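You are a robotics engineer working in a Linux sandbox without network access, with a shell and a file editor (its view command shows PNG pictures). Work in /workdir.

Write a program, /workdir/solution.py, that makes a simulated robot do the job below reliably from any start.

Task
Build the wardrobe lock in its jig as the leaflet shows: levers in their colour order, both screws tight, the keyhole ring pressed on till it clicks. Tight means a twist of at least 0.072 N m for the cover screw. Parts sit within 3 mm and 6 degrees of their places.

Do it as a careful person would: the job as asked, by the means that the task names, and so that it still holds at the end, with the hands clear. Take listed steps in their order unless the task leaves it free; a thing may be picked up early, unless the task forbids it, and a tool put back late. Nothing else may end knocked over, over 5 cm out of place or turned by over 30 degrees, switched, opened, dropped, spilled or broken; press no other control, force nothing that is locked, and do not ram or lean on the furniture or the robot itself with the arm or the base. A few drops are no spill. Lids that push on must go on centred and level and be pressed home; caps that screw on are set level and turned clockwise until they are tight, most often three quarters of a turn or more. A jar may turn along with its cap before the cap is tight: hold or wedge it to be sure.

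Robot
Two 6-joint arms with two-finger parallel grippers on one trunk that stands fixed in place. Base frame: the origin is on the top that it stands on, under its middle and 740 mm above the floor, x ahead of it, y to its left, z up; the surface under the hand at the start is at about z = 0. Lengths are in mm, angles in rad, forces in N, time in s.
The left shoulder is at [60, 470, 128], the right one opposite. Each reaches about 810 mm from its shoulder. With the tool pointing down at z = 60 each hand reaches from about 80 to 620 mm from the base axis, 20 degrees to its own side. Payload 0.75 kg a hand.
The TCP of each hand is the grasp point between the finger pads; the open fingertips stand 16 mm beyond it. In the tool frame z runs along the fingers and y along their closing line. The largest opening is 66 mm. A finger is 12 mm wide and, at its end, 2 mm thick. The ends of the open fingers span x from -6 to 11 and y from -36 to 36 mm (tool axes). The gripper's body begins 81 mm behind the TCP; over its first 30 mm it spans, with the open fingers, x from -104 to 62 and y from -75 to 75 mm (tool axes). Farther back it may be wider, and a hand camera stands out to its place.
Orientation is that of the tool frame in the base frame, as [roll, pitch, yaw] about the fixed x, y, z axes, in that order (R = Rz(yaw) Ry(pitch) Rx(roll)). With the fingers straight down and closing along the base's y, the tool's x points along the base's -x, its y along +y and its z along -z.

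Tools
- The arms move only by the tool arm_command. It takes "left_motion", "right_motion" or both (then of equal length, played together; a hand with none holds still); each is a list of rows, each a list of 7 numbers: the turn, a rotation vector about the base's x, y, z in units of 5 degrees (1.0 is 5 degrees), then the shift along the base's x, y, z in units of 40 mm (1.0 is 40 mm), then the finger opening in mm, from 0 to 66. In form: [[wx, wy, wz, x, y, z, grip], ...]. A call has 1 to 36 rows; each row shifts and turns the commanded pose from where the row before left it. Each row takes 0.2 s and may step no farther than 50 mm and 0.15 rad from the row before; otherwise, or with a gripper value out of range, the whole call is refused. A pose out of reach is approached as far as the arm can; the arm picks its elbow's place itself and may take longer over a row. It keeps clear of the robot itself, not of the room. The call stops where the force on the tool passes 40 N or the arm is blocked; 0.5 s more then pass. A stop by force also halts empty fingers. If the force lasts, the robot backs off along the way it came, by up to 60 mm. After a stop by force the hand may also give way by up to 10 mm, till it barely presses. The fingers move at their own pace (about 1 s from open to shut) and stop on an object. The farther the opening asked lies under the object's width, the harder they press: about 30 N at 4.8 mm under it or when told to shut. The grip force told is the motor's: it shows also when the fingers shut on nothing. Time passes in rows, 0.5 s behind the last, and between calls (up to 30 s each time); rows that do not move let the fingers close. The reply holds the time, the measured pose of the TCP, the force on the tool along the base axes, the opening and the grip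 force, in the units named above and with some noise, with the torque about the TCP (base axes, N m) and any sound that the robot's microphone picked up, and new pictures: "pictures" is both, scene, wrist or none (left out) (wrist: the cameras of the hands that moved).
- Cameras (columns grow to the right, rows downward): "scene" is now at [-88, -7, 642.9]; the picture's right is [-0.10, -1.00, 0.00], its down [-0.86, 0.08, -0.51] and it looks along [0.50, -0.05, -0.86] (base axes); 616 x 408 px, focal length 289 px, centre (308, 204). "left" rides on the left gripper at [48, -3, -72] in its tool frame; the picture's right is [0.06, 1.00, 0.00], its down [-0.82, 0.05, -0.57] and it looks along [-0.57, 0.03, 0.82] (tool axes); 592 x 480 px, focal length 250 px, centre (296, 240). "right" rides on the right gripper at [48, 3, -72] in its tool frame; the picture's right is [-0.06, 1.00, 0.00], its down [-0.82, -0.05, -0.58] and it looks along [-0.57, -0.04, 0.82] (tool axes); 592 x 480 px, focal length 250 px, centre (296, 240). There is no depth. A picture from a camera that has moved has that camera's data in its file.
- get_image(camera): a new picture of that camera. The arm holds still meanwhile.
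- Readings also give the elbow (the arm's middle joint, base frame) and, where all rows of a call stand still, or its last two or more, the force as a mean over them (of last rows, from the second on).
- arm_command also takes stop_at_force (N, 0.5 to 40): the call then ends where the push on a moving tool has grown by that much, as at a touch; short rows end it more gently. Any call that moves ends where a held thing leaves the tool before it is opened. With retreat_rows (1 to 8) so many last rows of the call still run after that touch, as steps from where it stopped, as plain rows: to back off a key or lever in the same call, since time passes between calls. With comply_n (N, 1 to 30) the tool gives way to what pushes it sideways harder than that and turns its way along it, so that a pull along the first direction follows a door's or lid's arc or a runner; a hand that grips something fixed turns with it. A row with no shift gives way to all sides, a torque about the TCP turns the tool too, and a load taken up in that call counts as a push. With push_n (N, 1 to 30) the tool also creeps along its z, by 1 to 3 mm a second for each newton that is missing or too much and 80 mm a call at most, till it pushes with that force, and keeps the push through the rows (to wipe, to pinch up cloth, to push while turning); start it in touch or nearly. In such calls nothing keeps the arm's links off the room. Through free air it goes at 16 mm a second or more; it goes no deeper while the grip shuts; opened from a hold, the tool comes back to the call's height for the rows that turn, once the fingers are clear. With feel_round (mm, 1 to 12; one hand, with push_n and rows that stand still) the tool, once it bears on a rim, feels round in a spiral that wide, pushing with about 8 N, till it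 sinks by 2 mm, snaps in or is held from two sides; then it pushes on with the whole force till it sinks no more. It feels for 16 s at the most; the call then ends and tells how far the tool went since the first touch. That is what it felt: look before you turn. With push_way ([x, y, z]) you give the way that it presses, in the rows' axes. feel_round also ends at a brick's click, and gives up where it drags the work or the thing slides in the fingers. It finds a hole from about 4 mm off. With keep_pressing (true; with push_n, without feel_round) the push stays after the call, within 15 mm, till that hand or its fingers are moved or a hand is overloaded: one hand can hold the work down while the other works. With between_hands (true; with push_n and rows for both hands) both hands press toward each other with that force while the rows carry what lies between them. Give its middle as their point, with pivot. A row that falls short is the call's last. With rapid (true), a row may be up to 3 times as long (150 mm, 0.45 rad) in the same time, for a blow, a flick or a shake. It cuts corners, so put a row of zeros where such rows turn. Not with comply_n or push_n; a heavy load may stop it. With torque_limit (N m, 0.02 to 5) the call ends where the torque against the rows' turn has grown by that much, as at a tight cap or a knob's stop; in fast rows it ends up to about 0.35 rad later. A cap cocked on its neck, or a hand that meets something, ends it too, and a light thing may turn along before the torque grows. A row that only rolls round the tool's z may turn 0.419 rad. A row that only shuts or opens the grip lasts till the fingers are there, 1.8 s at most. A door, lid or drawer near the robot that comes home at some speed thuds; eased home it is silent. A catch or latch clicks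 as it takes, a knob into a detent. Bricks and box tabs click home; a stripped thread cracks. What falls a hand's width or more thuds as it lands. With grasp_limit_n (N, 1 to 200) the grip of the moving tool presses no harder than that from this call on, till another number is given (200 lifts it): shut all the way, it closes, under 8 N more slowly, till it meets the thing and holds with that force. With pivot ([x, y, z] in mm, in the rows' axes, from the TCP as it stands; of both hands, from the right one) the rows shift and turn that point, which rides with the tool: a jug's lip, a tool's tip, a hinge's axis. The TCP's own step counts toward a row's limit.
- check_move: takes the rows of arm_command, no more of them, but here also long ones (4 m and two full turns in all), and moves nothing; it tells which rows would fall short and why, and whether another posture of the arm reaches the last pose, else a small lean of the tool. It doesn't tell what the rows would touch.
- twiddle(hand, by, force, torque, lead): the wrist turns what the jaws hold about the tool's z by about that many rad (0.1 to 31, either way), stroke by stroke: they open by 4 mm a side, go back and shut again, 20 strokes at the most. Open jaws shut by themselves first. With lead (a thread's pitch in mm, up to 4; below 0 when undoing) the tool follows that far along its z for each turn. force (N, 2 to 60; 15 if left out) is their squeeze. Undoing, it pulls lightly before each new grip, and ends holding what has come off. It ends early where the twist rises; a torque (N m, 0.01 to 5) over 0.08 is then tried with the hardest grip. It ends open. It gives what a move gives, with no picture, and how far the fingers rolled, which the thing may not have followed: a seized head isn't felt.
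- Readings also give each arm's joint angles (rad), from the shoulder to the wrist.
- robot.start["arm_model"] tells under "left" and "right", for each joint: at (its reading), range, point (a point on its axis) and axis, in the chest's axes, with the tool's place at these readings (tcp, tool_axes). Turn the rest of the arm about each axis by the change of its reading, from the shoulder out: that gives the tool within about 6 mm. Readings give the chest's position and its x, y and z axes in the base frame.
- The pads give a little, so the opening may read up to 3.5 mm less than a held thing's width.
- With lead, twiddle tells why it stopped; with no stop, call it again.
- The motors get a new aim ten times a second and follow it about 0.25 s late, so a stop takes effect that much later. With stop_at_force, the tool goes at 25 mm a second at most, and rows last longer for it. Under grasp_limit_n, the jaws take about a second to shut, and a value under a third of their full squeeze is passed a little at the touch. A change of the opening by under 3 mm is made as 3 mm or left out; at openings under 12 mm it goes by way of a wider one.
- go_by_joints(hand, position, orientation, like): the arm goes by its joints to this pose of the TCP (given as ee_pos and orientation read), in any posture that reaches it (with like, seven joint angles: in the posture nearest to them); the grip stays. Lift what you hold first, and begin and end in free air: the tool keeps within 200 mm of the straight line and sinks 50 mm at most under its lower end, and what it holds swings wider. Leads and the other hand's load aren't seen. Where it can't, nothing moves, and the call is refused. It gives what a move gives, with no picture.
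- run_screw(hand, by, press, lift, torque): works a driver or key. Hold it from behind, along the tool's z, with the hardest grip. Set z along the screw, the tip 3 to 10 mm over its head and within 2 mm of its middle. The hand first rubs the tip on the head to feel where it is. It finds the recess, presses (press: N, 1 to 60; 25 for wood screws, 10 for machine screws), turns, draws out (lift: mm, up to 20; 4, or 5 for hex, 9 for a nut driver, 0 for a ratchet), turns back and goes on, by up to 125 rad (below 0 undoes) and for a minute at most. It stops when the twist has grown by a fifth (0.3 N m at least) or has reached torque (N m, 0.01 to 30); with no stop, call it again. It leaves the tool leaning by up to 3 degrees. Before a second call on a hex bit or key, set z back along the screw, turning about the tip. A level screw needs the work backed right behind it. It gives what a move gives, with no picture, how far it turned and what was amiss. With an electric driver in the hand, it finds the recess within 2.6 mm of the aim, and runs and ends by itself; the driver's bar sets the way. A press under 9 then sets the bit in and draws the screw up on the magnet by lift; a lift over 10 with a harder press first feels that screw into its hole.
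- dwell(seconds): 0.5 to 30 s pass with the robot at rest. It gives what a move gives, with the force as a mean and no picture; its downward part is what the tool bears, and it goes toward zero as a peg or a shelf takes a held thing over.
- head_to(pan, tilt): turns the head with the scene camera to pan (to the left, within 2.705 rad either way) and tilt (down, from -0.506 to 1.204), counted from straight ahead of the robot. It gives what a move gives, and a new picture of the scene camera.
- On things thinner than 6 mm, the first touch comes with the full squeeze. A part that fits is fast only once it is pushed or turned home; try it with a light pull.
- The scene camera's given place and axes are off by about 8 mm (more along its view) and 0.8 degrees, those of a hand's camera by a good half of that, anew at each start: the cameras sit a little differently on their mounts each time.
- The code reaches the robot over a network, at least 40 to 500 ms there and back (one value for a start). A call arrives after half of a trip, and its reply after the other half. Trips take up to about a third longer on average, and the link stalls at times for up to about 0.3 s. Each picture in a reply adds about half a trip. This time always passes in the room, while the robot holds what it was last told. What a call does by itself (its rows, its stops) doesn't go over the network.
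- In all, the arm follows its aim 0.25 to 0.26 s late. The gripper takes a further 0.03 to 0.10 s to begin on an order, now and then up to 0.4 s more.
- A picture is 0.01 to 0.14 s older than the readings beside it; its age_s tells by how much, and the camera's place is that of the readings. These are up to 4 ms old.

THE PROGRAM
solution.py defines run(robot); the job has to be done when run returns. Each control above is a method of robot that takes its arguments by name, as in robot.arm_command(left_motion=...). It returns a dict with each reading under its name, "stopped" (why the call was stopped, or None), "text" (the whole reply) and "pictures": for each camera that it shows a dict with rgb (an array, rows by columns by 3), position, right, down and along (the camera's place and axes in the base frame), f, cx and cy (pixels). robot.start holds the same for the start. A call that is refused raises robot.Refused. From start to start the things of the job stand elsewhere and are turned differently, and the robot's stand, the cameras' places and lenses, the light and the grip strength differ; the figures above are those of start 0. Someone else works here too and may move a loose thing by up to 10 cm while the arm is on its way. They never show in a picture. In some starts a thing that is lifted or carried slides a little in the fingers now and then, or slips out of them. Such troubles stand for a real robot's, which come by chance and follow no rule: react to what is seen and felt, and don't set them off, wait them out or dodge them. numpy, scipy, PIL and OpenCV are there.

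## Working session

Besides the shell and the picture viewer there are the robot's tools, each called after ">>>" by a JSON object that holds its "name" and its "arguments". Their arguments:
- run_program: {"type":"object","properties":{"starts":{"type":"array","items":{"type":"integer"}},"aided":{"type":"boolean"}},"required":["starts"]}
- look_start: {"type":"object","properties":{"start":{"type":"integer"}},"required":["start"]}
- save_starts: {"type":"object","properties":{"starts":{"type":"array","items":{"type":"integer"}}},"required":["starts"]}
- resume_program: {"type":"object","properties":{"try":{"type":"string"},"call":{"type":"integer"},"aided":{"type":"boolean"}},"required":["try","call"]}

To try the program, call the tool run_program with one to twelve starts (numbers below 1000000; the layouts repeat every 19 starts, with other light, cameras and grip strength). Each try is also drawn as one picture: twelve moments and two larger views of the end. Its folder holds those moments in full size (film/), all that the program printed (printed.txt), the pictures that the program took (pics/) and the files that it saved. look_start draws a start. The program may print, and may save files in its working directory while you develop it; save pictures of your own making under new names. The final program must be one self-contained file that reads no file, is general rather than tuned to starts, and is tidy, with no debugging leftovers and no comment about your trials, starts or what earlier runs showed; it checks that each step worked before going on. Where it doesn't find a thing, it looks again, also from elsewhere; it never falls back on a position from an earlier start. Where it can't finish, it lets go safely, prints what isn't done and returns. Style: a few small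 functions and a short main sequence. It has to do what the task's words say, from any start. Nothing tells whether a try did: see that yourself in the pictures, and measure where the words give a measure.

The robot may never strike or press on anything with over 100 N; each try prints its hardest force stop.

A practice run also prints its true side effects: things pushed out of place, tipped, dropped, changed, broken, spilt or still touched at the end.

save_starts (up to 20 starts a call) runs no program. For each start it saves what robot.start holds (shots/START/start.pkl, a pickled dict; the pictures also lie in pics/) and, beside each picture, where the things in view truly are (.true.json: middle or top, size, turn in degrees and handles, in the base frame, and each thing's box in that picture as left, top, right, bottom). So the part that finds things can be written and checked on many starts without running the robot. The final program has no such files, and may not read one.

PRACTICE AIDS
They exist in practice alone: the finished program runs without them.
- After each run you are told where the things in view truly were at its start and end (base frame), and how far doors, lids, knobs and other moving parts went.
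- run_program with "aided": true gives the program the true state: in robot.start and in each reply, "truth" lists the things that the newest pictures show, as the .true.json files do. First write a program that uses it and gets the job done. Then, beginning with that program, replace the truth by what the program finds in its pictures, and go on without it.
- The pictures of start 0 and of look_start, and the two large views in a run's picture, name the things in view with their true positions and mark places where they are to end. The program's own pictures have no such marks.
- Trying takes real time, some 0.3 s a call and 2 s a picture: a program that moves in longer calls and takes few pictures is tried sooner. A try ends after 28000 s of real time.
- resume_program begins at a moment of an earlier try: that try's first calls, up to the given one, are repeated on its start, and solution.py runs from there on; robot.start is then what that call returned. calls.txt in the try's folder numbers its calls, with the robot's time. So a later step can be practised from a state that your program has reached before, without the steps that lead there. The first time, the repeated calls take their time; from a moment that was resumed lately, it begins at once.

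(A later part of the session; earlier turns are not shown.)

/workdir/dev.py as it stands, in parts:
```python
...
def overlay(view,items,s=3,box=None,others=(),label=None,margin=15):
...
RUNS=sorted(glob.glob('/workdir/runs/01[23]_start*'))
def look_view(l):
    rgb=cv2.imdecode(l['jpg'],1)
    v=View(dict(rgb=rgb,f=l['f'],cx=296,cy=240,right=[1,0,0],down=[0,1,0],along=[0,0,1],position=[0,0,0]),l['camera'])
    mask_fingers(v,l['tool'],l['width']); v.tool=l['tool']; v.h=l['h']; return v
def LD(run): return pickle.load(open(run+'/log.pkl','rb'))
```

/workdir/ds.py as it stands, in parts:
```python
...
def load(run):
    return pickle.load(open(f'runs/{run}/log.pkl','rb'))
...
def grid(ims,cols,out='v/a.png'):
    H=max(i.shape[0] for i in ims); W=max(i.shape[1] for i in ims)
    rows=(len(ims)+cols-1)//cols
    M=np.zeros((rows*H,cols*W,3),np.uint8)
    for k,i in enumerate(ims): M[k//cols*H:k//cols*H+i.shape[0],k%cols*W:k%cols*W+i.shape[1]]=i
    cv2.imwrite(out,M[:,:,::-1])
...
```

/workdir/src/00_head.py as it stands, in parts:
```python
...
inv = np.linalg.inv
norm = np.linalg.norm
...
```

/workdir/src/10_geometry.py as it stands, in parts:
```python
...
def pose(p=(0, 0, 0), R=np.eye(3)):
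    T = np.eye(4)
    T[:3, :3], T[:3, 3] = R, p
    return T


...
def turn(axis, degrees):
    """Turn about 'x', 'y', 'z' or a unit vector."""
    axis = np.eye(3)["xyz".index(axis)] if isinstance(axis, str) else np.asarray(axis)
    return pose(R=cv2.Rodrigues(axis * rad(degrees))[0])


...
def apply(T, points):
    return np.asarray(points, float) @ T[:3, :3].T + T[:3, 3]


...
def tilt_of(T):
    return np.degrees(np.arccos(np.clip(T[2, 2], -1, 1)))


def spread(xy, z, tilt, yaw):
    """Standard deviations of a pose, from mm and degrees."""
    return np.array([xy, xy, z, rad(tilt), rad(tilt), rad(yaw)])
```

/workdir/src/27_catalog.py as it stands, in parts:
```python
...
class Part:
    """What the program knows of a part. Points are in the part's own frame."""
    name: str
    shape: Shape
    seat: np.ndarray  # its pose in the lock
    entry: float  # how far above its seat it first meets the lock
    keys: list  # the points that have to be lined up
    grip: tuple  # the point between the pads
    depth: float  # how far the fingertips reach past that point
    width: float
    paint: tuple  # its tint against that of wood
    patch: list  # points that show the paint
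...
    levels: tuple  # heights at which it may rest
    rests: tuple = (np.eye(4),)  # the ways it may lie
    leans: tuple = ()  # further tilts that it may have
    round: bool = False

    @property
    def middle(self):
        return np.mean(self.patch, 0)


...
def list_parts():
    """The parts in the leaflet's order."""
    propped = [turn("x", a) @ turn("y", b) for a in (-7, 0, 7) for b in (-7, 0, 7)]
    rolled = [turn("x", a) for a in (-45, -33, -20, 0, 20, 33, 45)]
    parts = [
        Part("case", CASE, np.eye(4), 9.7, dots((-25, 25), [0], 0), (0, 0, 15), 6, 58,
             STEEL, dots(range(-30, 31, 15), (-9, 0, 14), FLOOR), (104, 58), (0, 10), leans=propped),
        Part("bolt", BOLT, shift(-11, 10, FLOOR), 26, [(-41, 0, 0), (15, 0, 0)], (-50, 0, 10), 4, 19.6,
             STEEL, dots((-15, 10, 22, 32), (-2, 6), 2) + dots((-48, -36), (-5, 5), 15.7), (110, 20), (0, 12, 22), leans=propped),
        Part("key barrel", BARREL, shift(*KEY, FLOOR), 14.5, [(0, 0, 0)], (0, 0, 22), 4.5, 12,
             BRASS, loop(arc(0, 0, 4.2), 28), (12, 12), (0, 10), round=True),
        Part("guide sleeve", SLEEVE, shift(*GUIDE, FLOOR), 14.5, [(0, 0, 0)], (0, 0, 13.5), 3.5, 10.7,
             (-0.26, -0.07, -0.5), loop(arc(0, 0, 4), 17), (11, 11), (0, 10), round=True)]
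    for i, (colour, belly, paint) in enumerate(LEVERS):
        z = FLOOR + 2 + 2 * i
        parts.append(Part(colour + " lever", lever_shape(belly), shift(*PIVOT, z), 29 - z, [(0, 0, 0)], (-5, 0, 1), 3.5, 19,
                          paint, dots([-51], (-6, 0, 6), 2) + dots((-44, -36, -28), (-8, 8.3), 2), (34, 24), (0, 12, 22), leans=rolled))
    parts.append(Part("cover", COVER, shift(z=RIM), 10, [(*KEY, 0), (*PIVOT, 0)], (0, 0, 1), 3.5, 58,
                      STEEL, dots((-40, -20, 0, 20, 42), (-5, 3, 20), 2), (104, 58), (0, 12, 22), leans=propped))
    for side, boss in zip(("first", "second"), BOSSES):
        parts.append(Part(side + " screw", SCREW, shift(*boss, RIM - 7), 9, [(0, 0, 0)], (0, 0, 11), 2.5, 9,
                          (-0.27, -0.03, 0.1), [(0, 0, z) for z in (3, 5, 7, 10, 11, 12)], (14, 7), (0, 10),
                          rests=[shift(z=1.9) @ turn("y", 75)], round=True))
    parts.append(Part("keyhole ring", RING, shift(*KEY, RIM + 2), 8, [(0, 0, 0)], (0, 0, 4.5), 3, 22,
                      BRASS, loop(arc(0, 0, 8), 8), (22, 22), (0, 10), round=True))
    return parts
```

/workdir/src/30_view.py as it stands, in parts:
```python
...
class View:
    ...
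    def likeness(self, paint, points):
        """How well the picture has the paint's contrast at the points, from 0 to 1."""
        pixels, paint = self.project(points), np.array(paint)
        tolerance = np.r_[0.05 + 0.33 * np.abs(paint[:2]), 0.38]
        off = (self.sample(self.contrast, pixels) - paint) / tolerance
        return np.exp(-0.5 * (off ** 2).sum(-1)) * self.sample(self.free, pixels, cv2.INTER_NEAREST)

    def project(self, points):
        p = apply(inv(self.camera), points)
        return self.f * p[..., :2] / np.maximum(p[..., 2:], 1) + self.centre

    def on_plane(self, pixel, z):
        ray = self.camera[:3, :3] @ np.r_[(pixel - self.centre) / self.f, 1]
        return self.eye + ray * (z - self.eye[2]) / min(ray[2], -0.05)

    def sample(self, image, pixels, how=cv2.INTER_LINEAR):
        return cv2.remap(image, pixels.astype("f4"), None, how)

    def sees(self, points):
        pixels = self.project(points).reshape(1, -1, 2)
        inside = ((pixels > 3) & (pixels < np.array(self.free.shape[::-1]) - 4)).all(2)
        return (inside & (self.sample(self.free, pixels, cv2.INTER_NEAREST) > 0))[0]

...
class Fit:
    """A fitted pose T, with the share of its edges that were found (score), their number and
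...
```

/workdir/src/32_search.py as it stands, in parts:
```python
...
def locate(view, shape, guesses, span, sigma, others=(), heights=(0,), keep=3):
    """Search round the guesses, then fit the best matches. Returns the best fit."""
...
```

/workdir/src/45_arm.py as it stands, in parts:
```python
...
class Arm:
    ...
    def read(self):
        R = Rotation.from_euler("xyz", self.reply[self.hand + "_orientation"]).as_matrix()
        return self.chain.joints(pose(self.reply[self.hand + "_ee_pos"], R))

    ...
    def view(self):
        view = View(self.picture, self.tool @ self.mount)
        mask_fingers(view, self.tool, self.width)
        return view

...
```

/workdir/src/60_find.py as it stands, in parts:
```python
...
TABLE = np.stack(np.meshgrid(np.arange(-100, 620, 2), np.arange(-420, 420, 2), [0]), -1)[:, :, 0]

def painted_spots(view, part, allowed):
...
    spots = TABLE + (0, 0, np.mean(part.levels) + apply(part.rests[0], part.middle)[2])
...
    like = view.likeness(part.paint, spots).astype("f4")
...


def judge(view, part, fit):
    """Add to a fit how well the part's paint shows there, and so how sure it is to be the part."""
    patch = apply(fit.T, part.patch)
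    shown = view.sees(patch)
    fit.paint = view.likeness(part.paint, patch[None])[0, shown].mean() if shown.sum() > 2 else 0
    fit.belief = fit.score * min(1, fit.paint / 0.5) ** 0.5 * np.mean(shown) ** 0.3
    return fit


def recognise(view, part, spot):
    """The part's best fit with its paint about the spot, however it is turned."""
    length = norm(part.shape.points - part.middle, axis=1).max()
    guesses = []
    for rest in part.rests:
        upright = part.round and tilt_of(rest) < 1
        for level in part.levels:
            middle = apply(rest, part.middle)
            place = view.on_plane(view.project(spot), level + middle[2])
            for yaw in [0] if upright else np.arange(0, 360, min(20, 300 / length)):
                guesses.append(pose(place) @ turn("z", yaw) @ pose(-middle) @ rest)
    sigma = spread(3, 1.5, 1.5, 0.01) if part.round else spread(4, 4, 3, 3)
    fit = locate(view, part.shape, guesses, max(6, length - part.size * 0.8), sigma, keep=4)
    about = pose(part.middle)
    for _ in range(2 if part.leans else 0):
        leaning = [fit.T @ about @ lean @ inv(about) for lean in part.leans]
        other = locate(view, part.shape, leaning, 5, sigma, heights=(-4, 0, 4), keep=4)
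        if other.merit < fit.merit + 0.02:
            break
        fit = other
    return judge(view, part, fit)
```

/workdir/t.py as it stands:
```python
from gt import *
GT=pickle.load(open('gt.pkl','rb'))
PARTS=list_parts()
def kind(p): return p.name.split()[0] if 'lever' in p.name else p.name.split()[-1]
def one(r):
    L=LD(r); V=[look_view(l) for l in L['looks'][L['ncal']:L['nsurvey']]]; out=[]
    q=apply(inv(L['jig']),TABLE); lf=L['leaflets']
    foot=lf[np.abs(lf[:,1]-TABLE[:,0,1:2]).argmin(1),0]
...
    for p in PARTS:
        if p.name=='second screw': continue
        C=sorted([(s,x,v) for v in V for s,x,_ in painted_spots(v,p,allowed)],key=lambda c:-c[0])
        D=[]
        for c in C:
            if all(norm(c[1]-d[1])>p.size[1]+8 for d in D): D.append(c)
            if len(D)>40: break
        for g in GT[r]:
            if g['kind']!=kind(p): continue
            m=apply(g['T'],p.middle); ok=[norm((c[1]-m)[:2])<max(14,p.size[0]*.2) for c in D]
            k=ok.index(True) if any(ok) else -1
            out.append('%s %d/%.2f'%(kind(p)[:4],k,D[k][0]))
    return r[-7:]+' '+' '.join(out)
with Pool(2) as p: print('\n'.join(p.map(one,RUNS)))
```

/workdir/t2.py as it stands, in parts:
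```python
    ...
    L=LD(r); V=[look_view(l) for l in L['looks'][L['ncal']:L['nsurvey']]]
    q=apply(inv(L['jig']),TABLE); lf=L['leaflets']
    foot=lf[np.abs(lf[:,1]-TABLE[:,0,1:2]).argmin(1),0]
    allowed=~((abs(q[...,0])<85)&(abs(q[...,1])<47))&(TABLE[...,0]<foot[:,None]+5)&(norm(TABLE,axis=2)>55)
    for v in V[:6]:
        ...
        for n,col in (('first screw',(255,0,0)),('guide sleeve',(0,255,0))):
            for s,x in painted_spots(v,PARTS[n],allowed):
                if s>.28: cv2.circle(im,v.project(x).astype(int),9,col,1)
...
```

View /workdir/v/a.png

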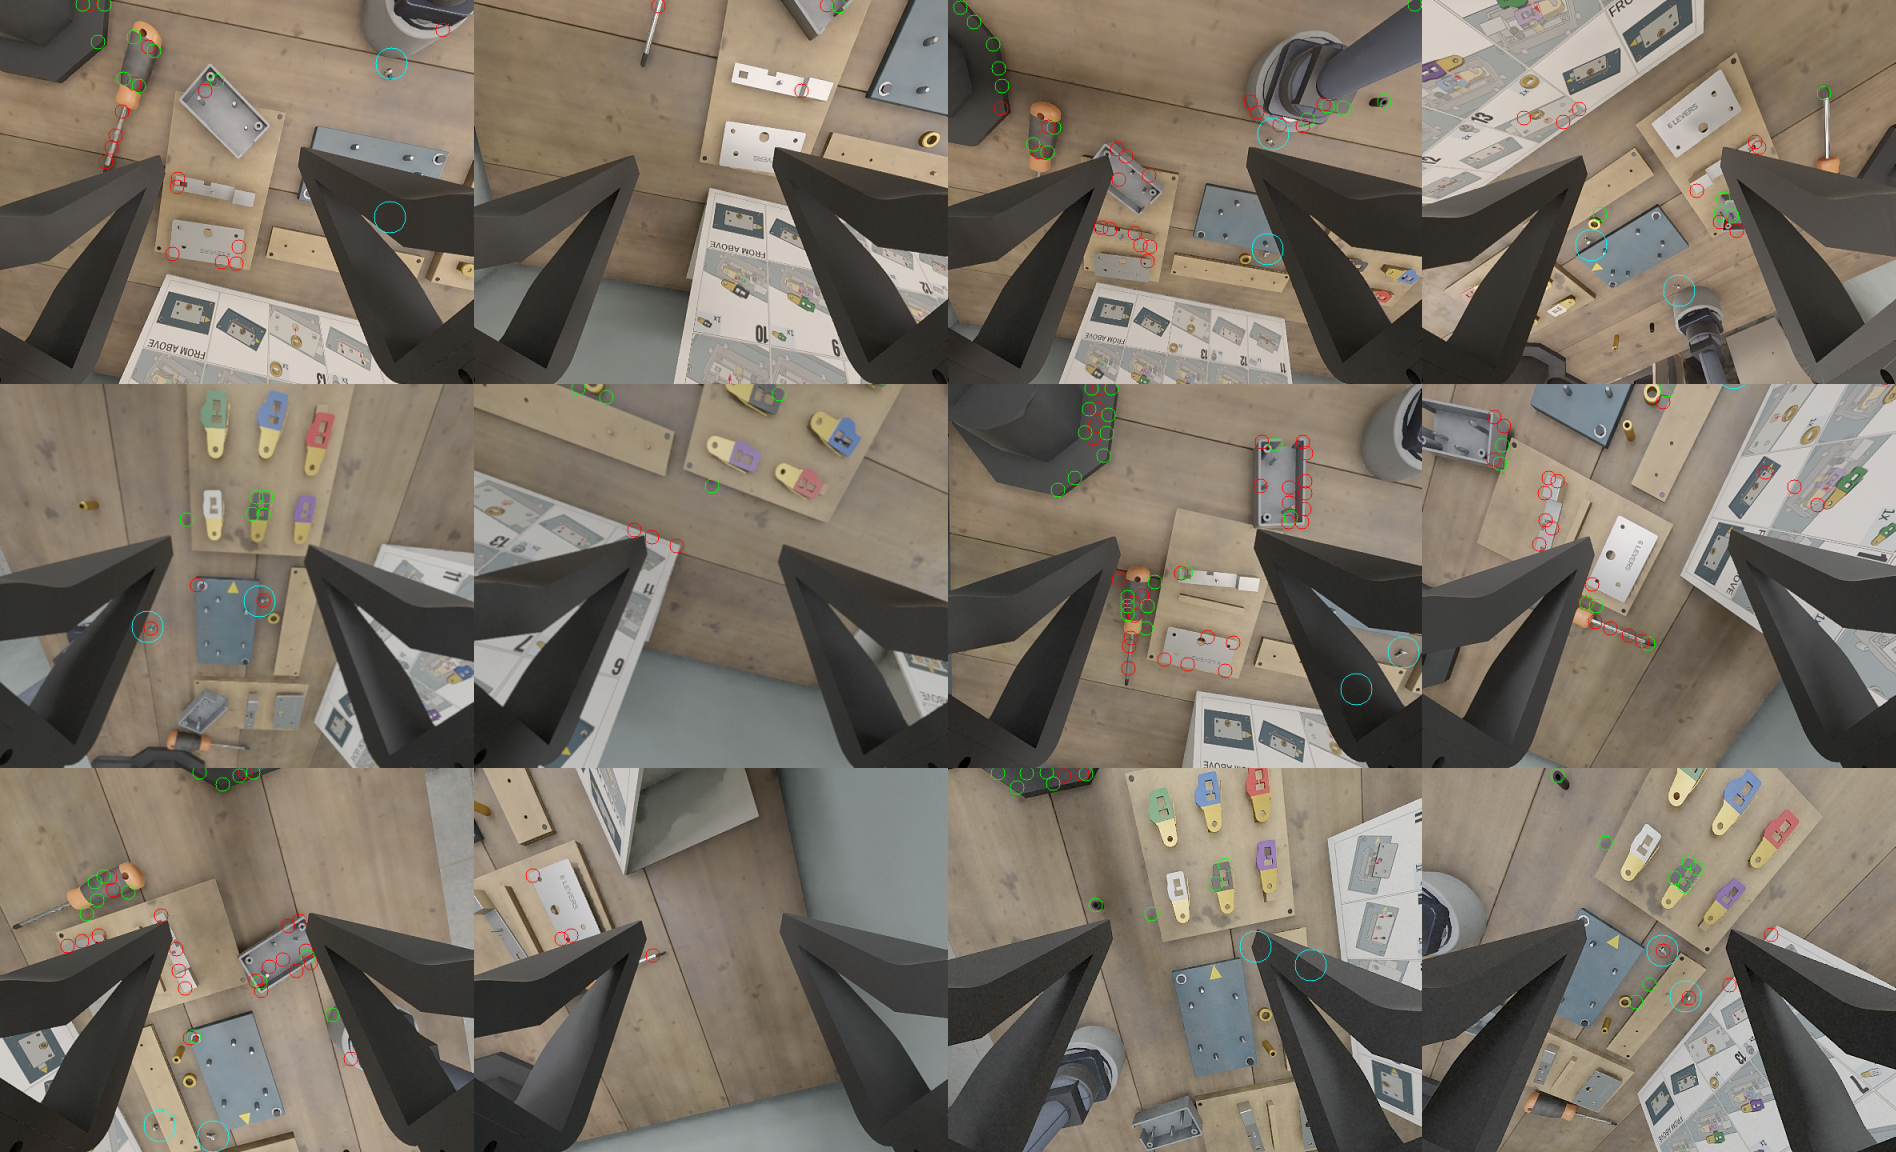

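```bash
cd /workdir && python - <<'E'
s=open('src/27_catalog.py').read()
s=s.replace("size: float  # the breadth of the painted patch","size: tuple  # the length and breadth of the painted patch")
s=s.replace("FLOOR), 44, (0, 10)","FLOOR), (104, 58), (0, 10)").replace("15.7), 18, (0","15.7), (110, 20), (0").replace("28), 10, (0","28), (12, 12), (0").replace("17), 10, (0","17), (11, 11), (0")
s=s.replace("2), 22, (0","2), (34, 24), (0").replace("2), 44, (0","2), (104, 58), (0").replace("12)], 8, (0","12)], (14, 7), (0").replace("8), 20, (0","8), (22, 22), (0")
open('src/27_catalog.py','w').write(s)
s=open('src/60_find.py').read()
i=s.index('def painted_spots'); j=s.index('def judge')
s=s[:i]+'''def painted_spots(view, part, allowed):
    """Allowed places that show a patch of the part's paint and size amid bare wood: score, place and yaw."""
    spots = TABLE + (0, 0, np.mean(part.levels) + apply(part.rests[0], part.middle)[2])
    pixels = view.project(spots)
    like = view.likeness(part.paint, spots).astype("f4")
    known = view.sample(view.free, pixels, cv2.INTER_NEAREST) * allowed
    other = np.where(known, (norm(view.sample(view.contrast, pixels)[..., :2], axis=2) / 0.25).clip(0, 1), 0.3)
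    line = np.arange(-(part.size[0] // 4) - 7, part.size[0] // 4 + 8) * 2
    cells, scores = np.stack(np.meshgrid(line, line, [0]), -1)[:, :, 0], []
    for yaw in range(0, 180, 10 if part.size[0] > 50 else 30):
        outside = norm((np.abs(apply(turn("z", -yaw), cells))[..., :2] + 3 - np.array(part.size) / 2).clip(0), axis=2) - 3
        patch, band = outside < 0, (outside > 4) & (outside < 10)
        scores.append(cv2.filter2D(like, -1, patch / patch.sum()) * (1 - cv2.filter2D(other.astype("f4"), -1, band / band.sum())) ** 2)
    score = np.max(scores, 0) * allowed * np.minimum(1, 330 / norm(spots - view.eye, axis=2)) ** 2
    peaks = (score > 0.02) & (score == cv2.dilate(score, np.ones((9, 9))))
    return list(zip(score[peaks], spots[peaks], np.argmax(scores, 0)[peaks] * 180 / len(scores)))


'''+s[j:]
open('src/60_find.py','w').write(s)
s=open('t.py').read()
s=s.replace("for s,x in painted","for s,x,_ in painted").replace("p.size+8","p.size[1]+8").replace("max(14,50*(p.name=='bolt'),p.size*.6)","max(14,p.size[0]*.2)")
s=s.replace("(abs(q[...,0])<85)&(abs(q[...,1])<47)","(abs(q[...,0])<90)&(abs(q[...,1])<52)")
open('t.py','w').write(s)
E
time python t.py
```

```text
start11 case 2/0.30 bolt 0/0.44 barr 0/0.44 slee 0/0.52 red 0/0.27 whit 0/0.44 blue 0/0.32 purp 0/0.36 gree 0/0.17 blac 0/0.27 cove 0/0.50 scre 5/0.34 scre 36/0.25 ring 6/0.19
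start17 case 1/0.41 bolt 1/0.58 barr 3/0.20 slee 0/0.60 red 0/0.24 whit 2/0.42 blue 0/0.39 purp 0/0.29 gree 0/0.23 blac 0/0.23 cove 0/0.59 scre 1/0.49 scre 0/0.57 ring 2/0.26
_start0 case 1/0.45 bolt 0/0.65 barr 0/0.37 slee 0/0.42 red 0/0.16 whit 1/0.49 blue 0/0.31 purp 0/0.27 gree 0/0.32 blac 0/0.33 cove 0/0.70 scre 0/0.61 scre 1/0.56 ring 2/0.35
_start1 case 1/0.36 bolt 0/0.46 barr 1/0.29 slee 0/0.47 red 0/0.29 whit 4/0.37 blue 0/0.33 purp 0/0.30 gree 0/0.30 blac 0/0.29 cove 0/0.41 scre 0/0.57 scre 1/0.52 ring 1/0.35
start10 case 1/0.47 bolt 0/0.57 barr 3/0.29 slee 0/0.43 red 0/0.29 whit 2/0.42 blue 0/0.20 purp 0/0.30 gree 0/0.33 blac 0/0.32 cove 0/0.64 scre 0/0.54 scre 2/0.38 ring 2/0.38
start12 case -1/0.06 bolt 0/0.57 barr 0/0.50 slee 0/0.44 red 0/0.21 whit 1/0.43 blue 0/0.38 purp 0/0.37 gree 0/0.32 blac 0/0.39 cove 0/0.70 scre 1/0.54 scre 0/0.67 ring 2/0.33
start13 case 1/0.46 bolt 0/0.49 barr 9/0.16 slee 4/0.31 red 0/0.33 whit 3/0.41 blue 0/0.43 purp 0/0.39 gree 0/0.25 blac 0/0.35 cove 0/0.55 scre 1/0.40 scre 5/0.34 ring 5/0.21
start14 case 2/0.27 bolt 0/0.44 barr 3/0.27 slee 0/0.47 red 0/0.31 whit 3/0.43 blue 0/0.41 purp 0/0.35 gree 0/0.31 blac 0/0.32 cove 0/0.49 scre 16/0.30 scre 0/0.58 ring 3/0.37
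start15 case -1/0.06 bolt 0/0.67 barr 3/0.23 slee 0/0.50 red 0/0.26 whit 3/0.44 blue 0/0.36 purp 0/0.35 gree 0/0.24 blac 0/0.31 cove 0/0.53 scre 0/0.52 scre 14/0.33 ring 0/0.37
_start2 case 1/0.43 bolt 0/0.62 barr 0/0.34 slee 0/0.32 red 0/0.34 whit 0/0.51 blue 0/0.41 purp 0/0.36 gree 0/0.12 blac 0/0.31 cove 0/0.65 scre 14/0.35 scre 8/0.41 ring 5/0.24
_start3 case 1/0.53 bolt 0/0.53 barr 7/0.21 slee 0/0.51 red 0/0.29 whit 4/0.39 blue 0/0.37 purp 0/0.38 gree 0/0.33 blac 0/0.36 cove 0/0.64 scre 0/0.61 scre 1/0.58 ring 3/0.35
_start4 case 1/0.37 bolt 0/0.53 barr 6/0.21 slee 2/0.35 red 0/0.34 whit 0/0.46 blue 0/0.37 purp 0/0.40 gree 0/0.41 blac 0/0.34 cove 0/0.63 scre 2/0.43 scre 11/0.33 ring 5/0.22
_start6 case 1/0.44 bolt 0/0.67 barr 0/0.30 slee 0/0.40 red 0/0.27 whit 0/0.46 blue 0/0.41 purp 0/0.35 gree 0/0.27 blac 0/0.27 cove 0/0.69 scre 1/0.47 scre 0/0.50 ring 4/0.29
_start8 case 1/0.48 bolt 4/0.39 barr 0/0.43 slee 0/0.47 red 0/0.23 whit 1/0.40 blue 0/0.38 purp 0/0.25 gree 0/0.24 blac 3/0.22 cove 1/0.54 scre 1/0.47 scre 0/0.48 ring 0/0.40
real	2m21.347s
user	3m49.062s
sys	0m2.314s
```

```bash
cd /workdir && python - <<'E'
s=open('src/60_find.py').read()
i=s.index('def recognise')
s=s[:i]+'''def recognise(view, part, spot, yaw):
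    """The part's best fit with its paint about the spot and its length about the yaw, either way round."""
    guesses = []
    for rest in part.rests:
        upright = part.round and tilt_of(rest) < 1
        middle = apply(rest, part.middle)
        for level in part.levels:
            place = view.on_plane(view.project(spot), level + middle[2])
            for a in [0] if upright else np.arange(0, 360, 20 if part.round else 5):
                if part.size[0] < 50 or abs((a - yaw + 90) % 180 - 90) < 23:
                    guesses.append(pose(place) @ turn("z", a) @ pose(-middle) @ rest)
    sigma = spread(3, 1.5, 1.5, 0.01) if part.round else spread(4, 4, 3, 3)
    fit = locate(view, part.shape, guesses, 4 + 0.2 * part.size[0], sigma, keep=4)
    about = pose(part.middle)
    for _ in range(2 if part.leans else 0):
        leaning = [fit.T @ about @ lean @ inv(about) for lean in part.leans]
        other = locate(view, part.shape, leaning, 5, sigma, heights=(-4, 0, 4), keep=4)
        if other.merit < fit.merit + 0.02:
            break
        fit = other
    return judge(view, part, fit)


def sightings_of(part, views, allowed, count):
    """Fits of the part at the likeliest places in the views, best first."""
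    spots = sorted(((*spot, view) for view in views for spot in painted_spots(view, part, allowed)), key=lambda s: -s[0])
    fits = []
    for score, spot, yaw, view in spots[:count]:
        if score > 0.25 * spots[0][0]:
            fits.append(recognise(view, part, spot, yaw))
            fits[-1].rank = fits[-1].belief ** 3 * score
    return sorted(fits, key=lambda fit: -fit.rank)
'''
open('src/60_find.py','w').write(s)
E
cat > t.py <<'E'
from gt import *
cv2.setNumThreads(1)
GT=pickle.load(open('gt.pkl','rb'))
PARTS=list_parts()
def kind(p): return p.name.split()[0] if 'lever' in p.name else p.name.split()[-1]
def one(r):
    L=LD(r); V=[look_view(l) for l in L['looks'][L['ncal']:L['nsurvey']]]; out=[]; out2=[]
    q=apply(inv(L['jig']),TABLE); lf=L['leaflets']
    foot=lf[np.abs(lf[:,1]-TABLE[:,0,1:2]).argmin(1),0]
    allowed=~((abs(q[...,0])<90)&(abs(q[...,1])<52))&(TABLE[...,0]<foot[:,None]+5)&(norm(TABLE,axis=2)>55)
    t=time.time()
    for p in PARTS:
        if p.name in('second screw','red lever','purple lever'): continue
        F=sightings_of(p,V,allowed,8 if not p.round else 25); D=[]
        for f in F:
            if all(norm(apply(f.T,p.middle)-apply(d.T,p.middle))>18 for d in D): D.append(f)
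        for g in GT[r]:
            if g['kind']!=kind(p): continue
            m=apply(g['T'],p.middle); ok=[norm((apply(f.T,p.middle)-m)[:2])<max(16,p.size[0]*.3) for f in D]
            k=ok.index(True) if any(ok) else -1
            out.append('%s %d/%.2f'%(kind(p)[:4],k,D[k].belief))
            v=look_view(L['looks'][g['i']]); f=sightings_of(p,[v],allowed&(norm((TABLE-m)[...,:2],axis=2)<45),3)[0]
            e=norm(apply(f.T,p.shape.points[:5]*(not p.round))-apply(g['T'],p.shape.points[:5]*(not p.round)),axis=1).max()
            out2.append('%s %.2f'%(kind(p)[:4],f.belief)+(' ERR%.0f'%e if e>2.5 else ''))
    return r[-7:]+' '+' '.join(out)+' %.0fs'%(time.time()-t)+'\n     '+' '.join(out2)
with Pool(2) as p: print('\n'.join(p.map(one,RUNS)))
E
export OMP_NUM_THREADS=1 OPENBLAS_NUM_THREADS=1; time python t.py
```

```text
start11 case 0/0.88 bolt 0/0.83 barr 0/0.79 slee 0/0.90 whit 0/0.95 blue 0/0.87 gree 0/0.76 blac 0/0.90 cove 0/0.94 scre 0/0.62 scre -1/0.15 ring 0/0.73 48s
     case 0.85 bolt 0.85 ERR3 barr 0.68 slee 0.86 whit 0.93 blue 0.86 gree 0.84 blac 0.83 cove 0.94 scre 0.53 ERR13 scre 0.59 ring 0.39
start17 case 0/0.84 bolt 0/0.73 barr 0/0.74 slee 0/0.70 whit 1/0.86 blue 0/0.84 gree 0/0.76 blac 0/0.75 cove 0/0.82 scre 1/0.56 scre 0/0.66 ring 0/0.71 45s
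     case 0.81 bolt 0.85 barr 0.64 ERR9 slee 0.73 whit 0.88 blue 0.80 gree 0.83 blac 0.75 cove 0.95 scre 0.53 scre 0.54 ring 0.67
_start0 case 0/0.83 bolt 0/0.76 barr 0/0.75 slee 0/0.68 whit 0/0.92 blue 0/0.86 gree 0/0.86 blac 0/0.86 cove 0/0.89 scre 0/0.71 scre 1/0.64 ring 0/0.77 47s
     case 0.85 bolt 0.87 barr 0.60 slee 0.83 whit 0.91 blue 0.85 gree 0.86 blac 0.79 cove 0.94 scre 0.64 scre 0.54 ERR10 ring 0.35
_start1 case 0/0.74 bolt 0/0.85 barr 0/0.77 slee 0/0.89 whit 0/0.95 blue 0/0.86 gree 0/0.87 blac 0/0.89 cove 0/0.92 scre 1/0.61 scre 0/0.70 ring 0/0.82 47s
     case 0.82 bolt 0.85 barr 0.80 slee 0.79 whit 0.90 blue 0.86 gree 0.88 blac 0.82 cove 0.94 scre 0.46 ERR3 scre 0.56 ring 0.70
start10 case 0/0.85 bolt 0/0.82 barr 0/0.77 slee 0/0.82 whit 0/0.94 blue 1/0.69 gree 0/0.83 blac 0/0.84 cove 0/0.85 scre 0/0.72 scre 1/0.60 ring 0/0.76 47s
     case 0.86 bolt 0.83 ERR5 barr 0.57 slee 0.76 whit 0.89 blue 0.54 gree 0.84 blac 0.78 cove 0.93 scre 0.56 scre 0.59 ring 0.23
start12 case -1/0.25 bolt 0/0.82 barr 0/0.71 slee 0/0.69 whit 0/0.93 blue 0/0.85 gree 0/0.86 blac 0/0.82 cove 0/0.86 scre 0/0.67 scre 1/0.54 ring 0/0.73 49s
     case 0.76 bolt 0.86 barr 0.55 slee 0.73 whit 0.91 blue 0.80 gree 0.85 blac 0.79 cove 0.95 scre 0.57 scre 0.45 ring 0.63
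start13 case 0/0.91 bolt 0/0.85 barr 3/0.49 slee 0/0.77 whit 0/0.89 blue 0/0.81 gree 0/0.81 blac 0/0.86 cove 0/0.97 scre 1/0.58 scre 0/0.76 ring 0/0.80 47s
     case 0.82 bolt 0.80 barr 0.29 slee 0.68 ERR10 whit 0.90 blue 0.81 gree 0.84 blac 0.80 cove 0.30 ERR78 scre 0.35 ERR33 scre 0.50 ring 0.75
start14 case 0/0.77 bolt 0/0.88 barr 0/0.65 slee 0/0.65 whit 0/0.86 blue 0/0.75 gree 0/0.73 blac 0/0.82 cove 0/0.94 scre 3/0.53 scre 0/0.55 ring 0/0.70 45s
     case 0.79 bolt 0.85 barr 0.45 ERR10 slee 0.68 whit 0.85 blue 0.77 gree 0.82 blac 0.75 cove 0.92 scre 0.52 ERR10 scre 0.55 ring 0.68
start15 case -1/0.28 bolt 0/0.91 barr 0/0.84 slee 0/0.86 whit 0/0.91 blue 0/0.88 gree 0/0.87 blac 0/0.89 cove 0/0.96 scre 0/0.72 scre 1/0.78 ring 0/0.80 46s
     case 0.88 bolt 0.85 barr 0.66 slee 0.89 ERR9 whit 0.93 blue 0.84 gree 0.86 blac 0.82 cove 0.92 scre 0.61 scre 0.48 ERR13 ring 0.73
_start2 case 0/0.88 bolt 0/0.78 barr 0/0.75 slee 0/0.79 whit 0/0.90 blue 0/0.84 gree 0/0.50 blac 0/0.81 cove 0/0.91 scre 1/0.64 scre 0/0.64 ring 0/0.78 46s
     case 0.86 bolt 0.87 barr 0.67 slee 0.91 ERR9 whit 0.85 blue 0.85 gree 0.39 ERR3 blac 0.75 cove 0.95 scre 0.32 ERR57 scre 0.51 ring 0.67
_start3 case 0/0.80 bolt 0/0.85 barr 0/0.73 slee 0/0.71 whit 1/0.87 blue 0/0.80 gree 0/0.82 blac 0/0.84 cove 0/0.92 scre 0/0.59 scre 1/0.60 ring 0/0.78 46s
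     case 0.79 bolt 0.85 barr 0.68 slee 0.88 ERR9 whit 0.86 blue 0.83 gree 0.83 blac 0.81 cove 0.95 scre 0.51 scre 0.53 ERR3 ring 0.64
_start4 case 0/0.89 bolt 0/0.87 barr 0/0.78 slee 0/0.92 whit 0/0.92 blue 0/0.89 gree 0/0.82 blac 0/0.86 cove 0/0.98 scre 2/0.56 scre 0/0.67 ring 0/0.80 48s
     case 0.87 bolt 0.83 barr 0.37 slee 0.53 whit 0.93 blue 0.84 gree 0.87 blac 0.83 cove 0.92 scre 0.52 ERR16 scre 0.55 ring 0.66
_start6 case 0/0.83 bolt 0/0.91 barr 0/0.80 slee 0/0.88 whit 0/0.86 blue 0/0.80 gree 0/0.75 blac 0/0.80 cove 0/0.92 scre 0/0.70 scre 1/0.58 ring 0/0.71 48s
     case 0.86 bolt 0.85 ERR3 barr 0.46 slee 0.90 whit 0.87 blue 0.78 gree 0.79 blac 0.73 cove 0.93 scre 0.53 scre 0.56 ERR11 ring 0.34
_start8 case 0/0.87 bolt 0/0.81 barr 0/0.73 slee 0/0.88 whit 0/0.81 blue 0/0.78 gree 0/0.76 blac 0/0.83 cove 0/0.90 scre 1/0.70 scre 0/0.76 ring 0/0.68 49s
     case 0.89 bolt 0.84 barr 0.66 slee 0.91 whit 0.84 blue 0.75 gree 0.80 blac 0.69 cove 0.94 scre 0.60 scre 0.66 ring 0.70
real	6m17.249s
user	10m41.865s
sys	0m2.450s
```

```bash
cd /workdir && cat > t2.py <<'E'
from gt import *
GT=pickle.load(open('gt.pkl','rb'))
PARTS={p.name:p for p in list_parts()}
ims=[]
def R(k): return [x for x in RUNS if x.endswith('start%d'%k)][0]
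for k,kind,name in ((13,'cover','cover'),(10,'blue','blue lever'),(2,'green','green lever'),(13,'barrel','key barrel')):
    L=LD(R(k)); g=[g for g in GT[R(k)] if g['kind']==kind][0]; v=look_view(L['looks'][g['i']]); p=PARTS[name]
    f=judge(v,p,Fit(g['T'],g['score'])); print(name,f.score,f.paint,v.sample(v.contrast,v.project(apply(g['T'],p.patch))[None])[0].mean(0))
    ims.append(overlay(v,[(p.shape,g['T'])],400))
for k in (12,15):
    L=LD(R(k)); g=[g for g in GT[R(k)] if g['kind']=='case'][0]
    n=0
    for l in L['looks'][L['ncal']:L['nsurvey']]:
        v=look_view(l); s=v.sees(apply(g['T'],PARTS['case'].patch)).mean()
        if s>0.1: print(k,s,norm(v.eye-g['T'][:3,3])); ims.append(cv2.resize(v.rgb,None,fx=.67,fy=.67))
grid(ims,4)
E
python t2.py
```

```text
cover 0.9015676861878681 0.14428006291728704 [-0.05 -0.01  0.07]
blue lever 0.8243023820029913 0.2128637665213814 [-1.37 -0.12 -0.46]
green lever 0.6447596872788381 0.15275333340858582 [-0.39  1.03 -0.4 ]
key barrel 0.6115691298910214 0.1161968985810633 [0.06 0.19 0.61]
12 1.0 302.52747988289775
12 0.5333333333333333 386.4046096401813
12 0.13333333333333333 459.26587516987536
15 0.6666666666666666 378.5384565198112
15 1.0 307.05407757249867
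15 0.4 379.54703578624816
15 1.0 395.06285558801943
15 1.0 354.95134488557784
```

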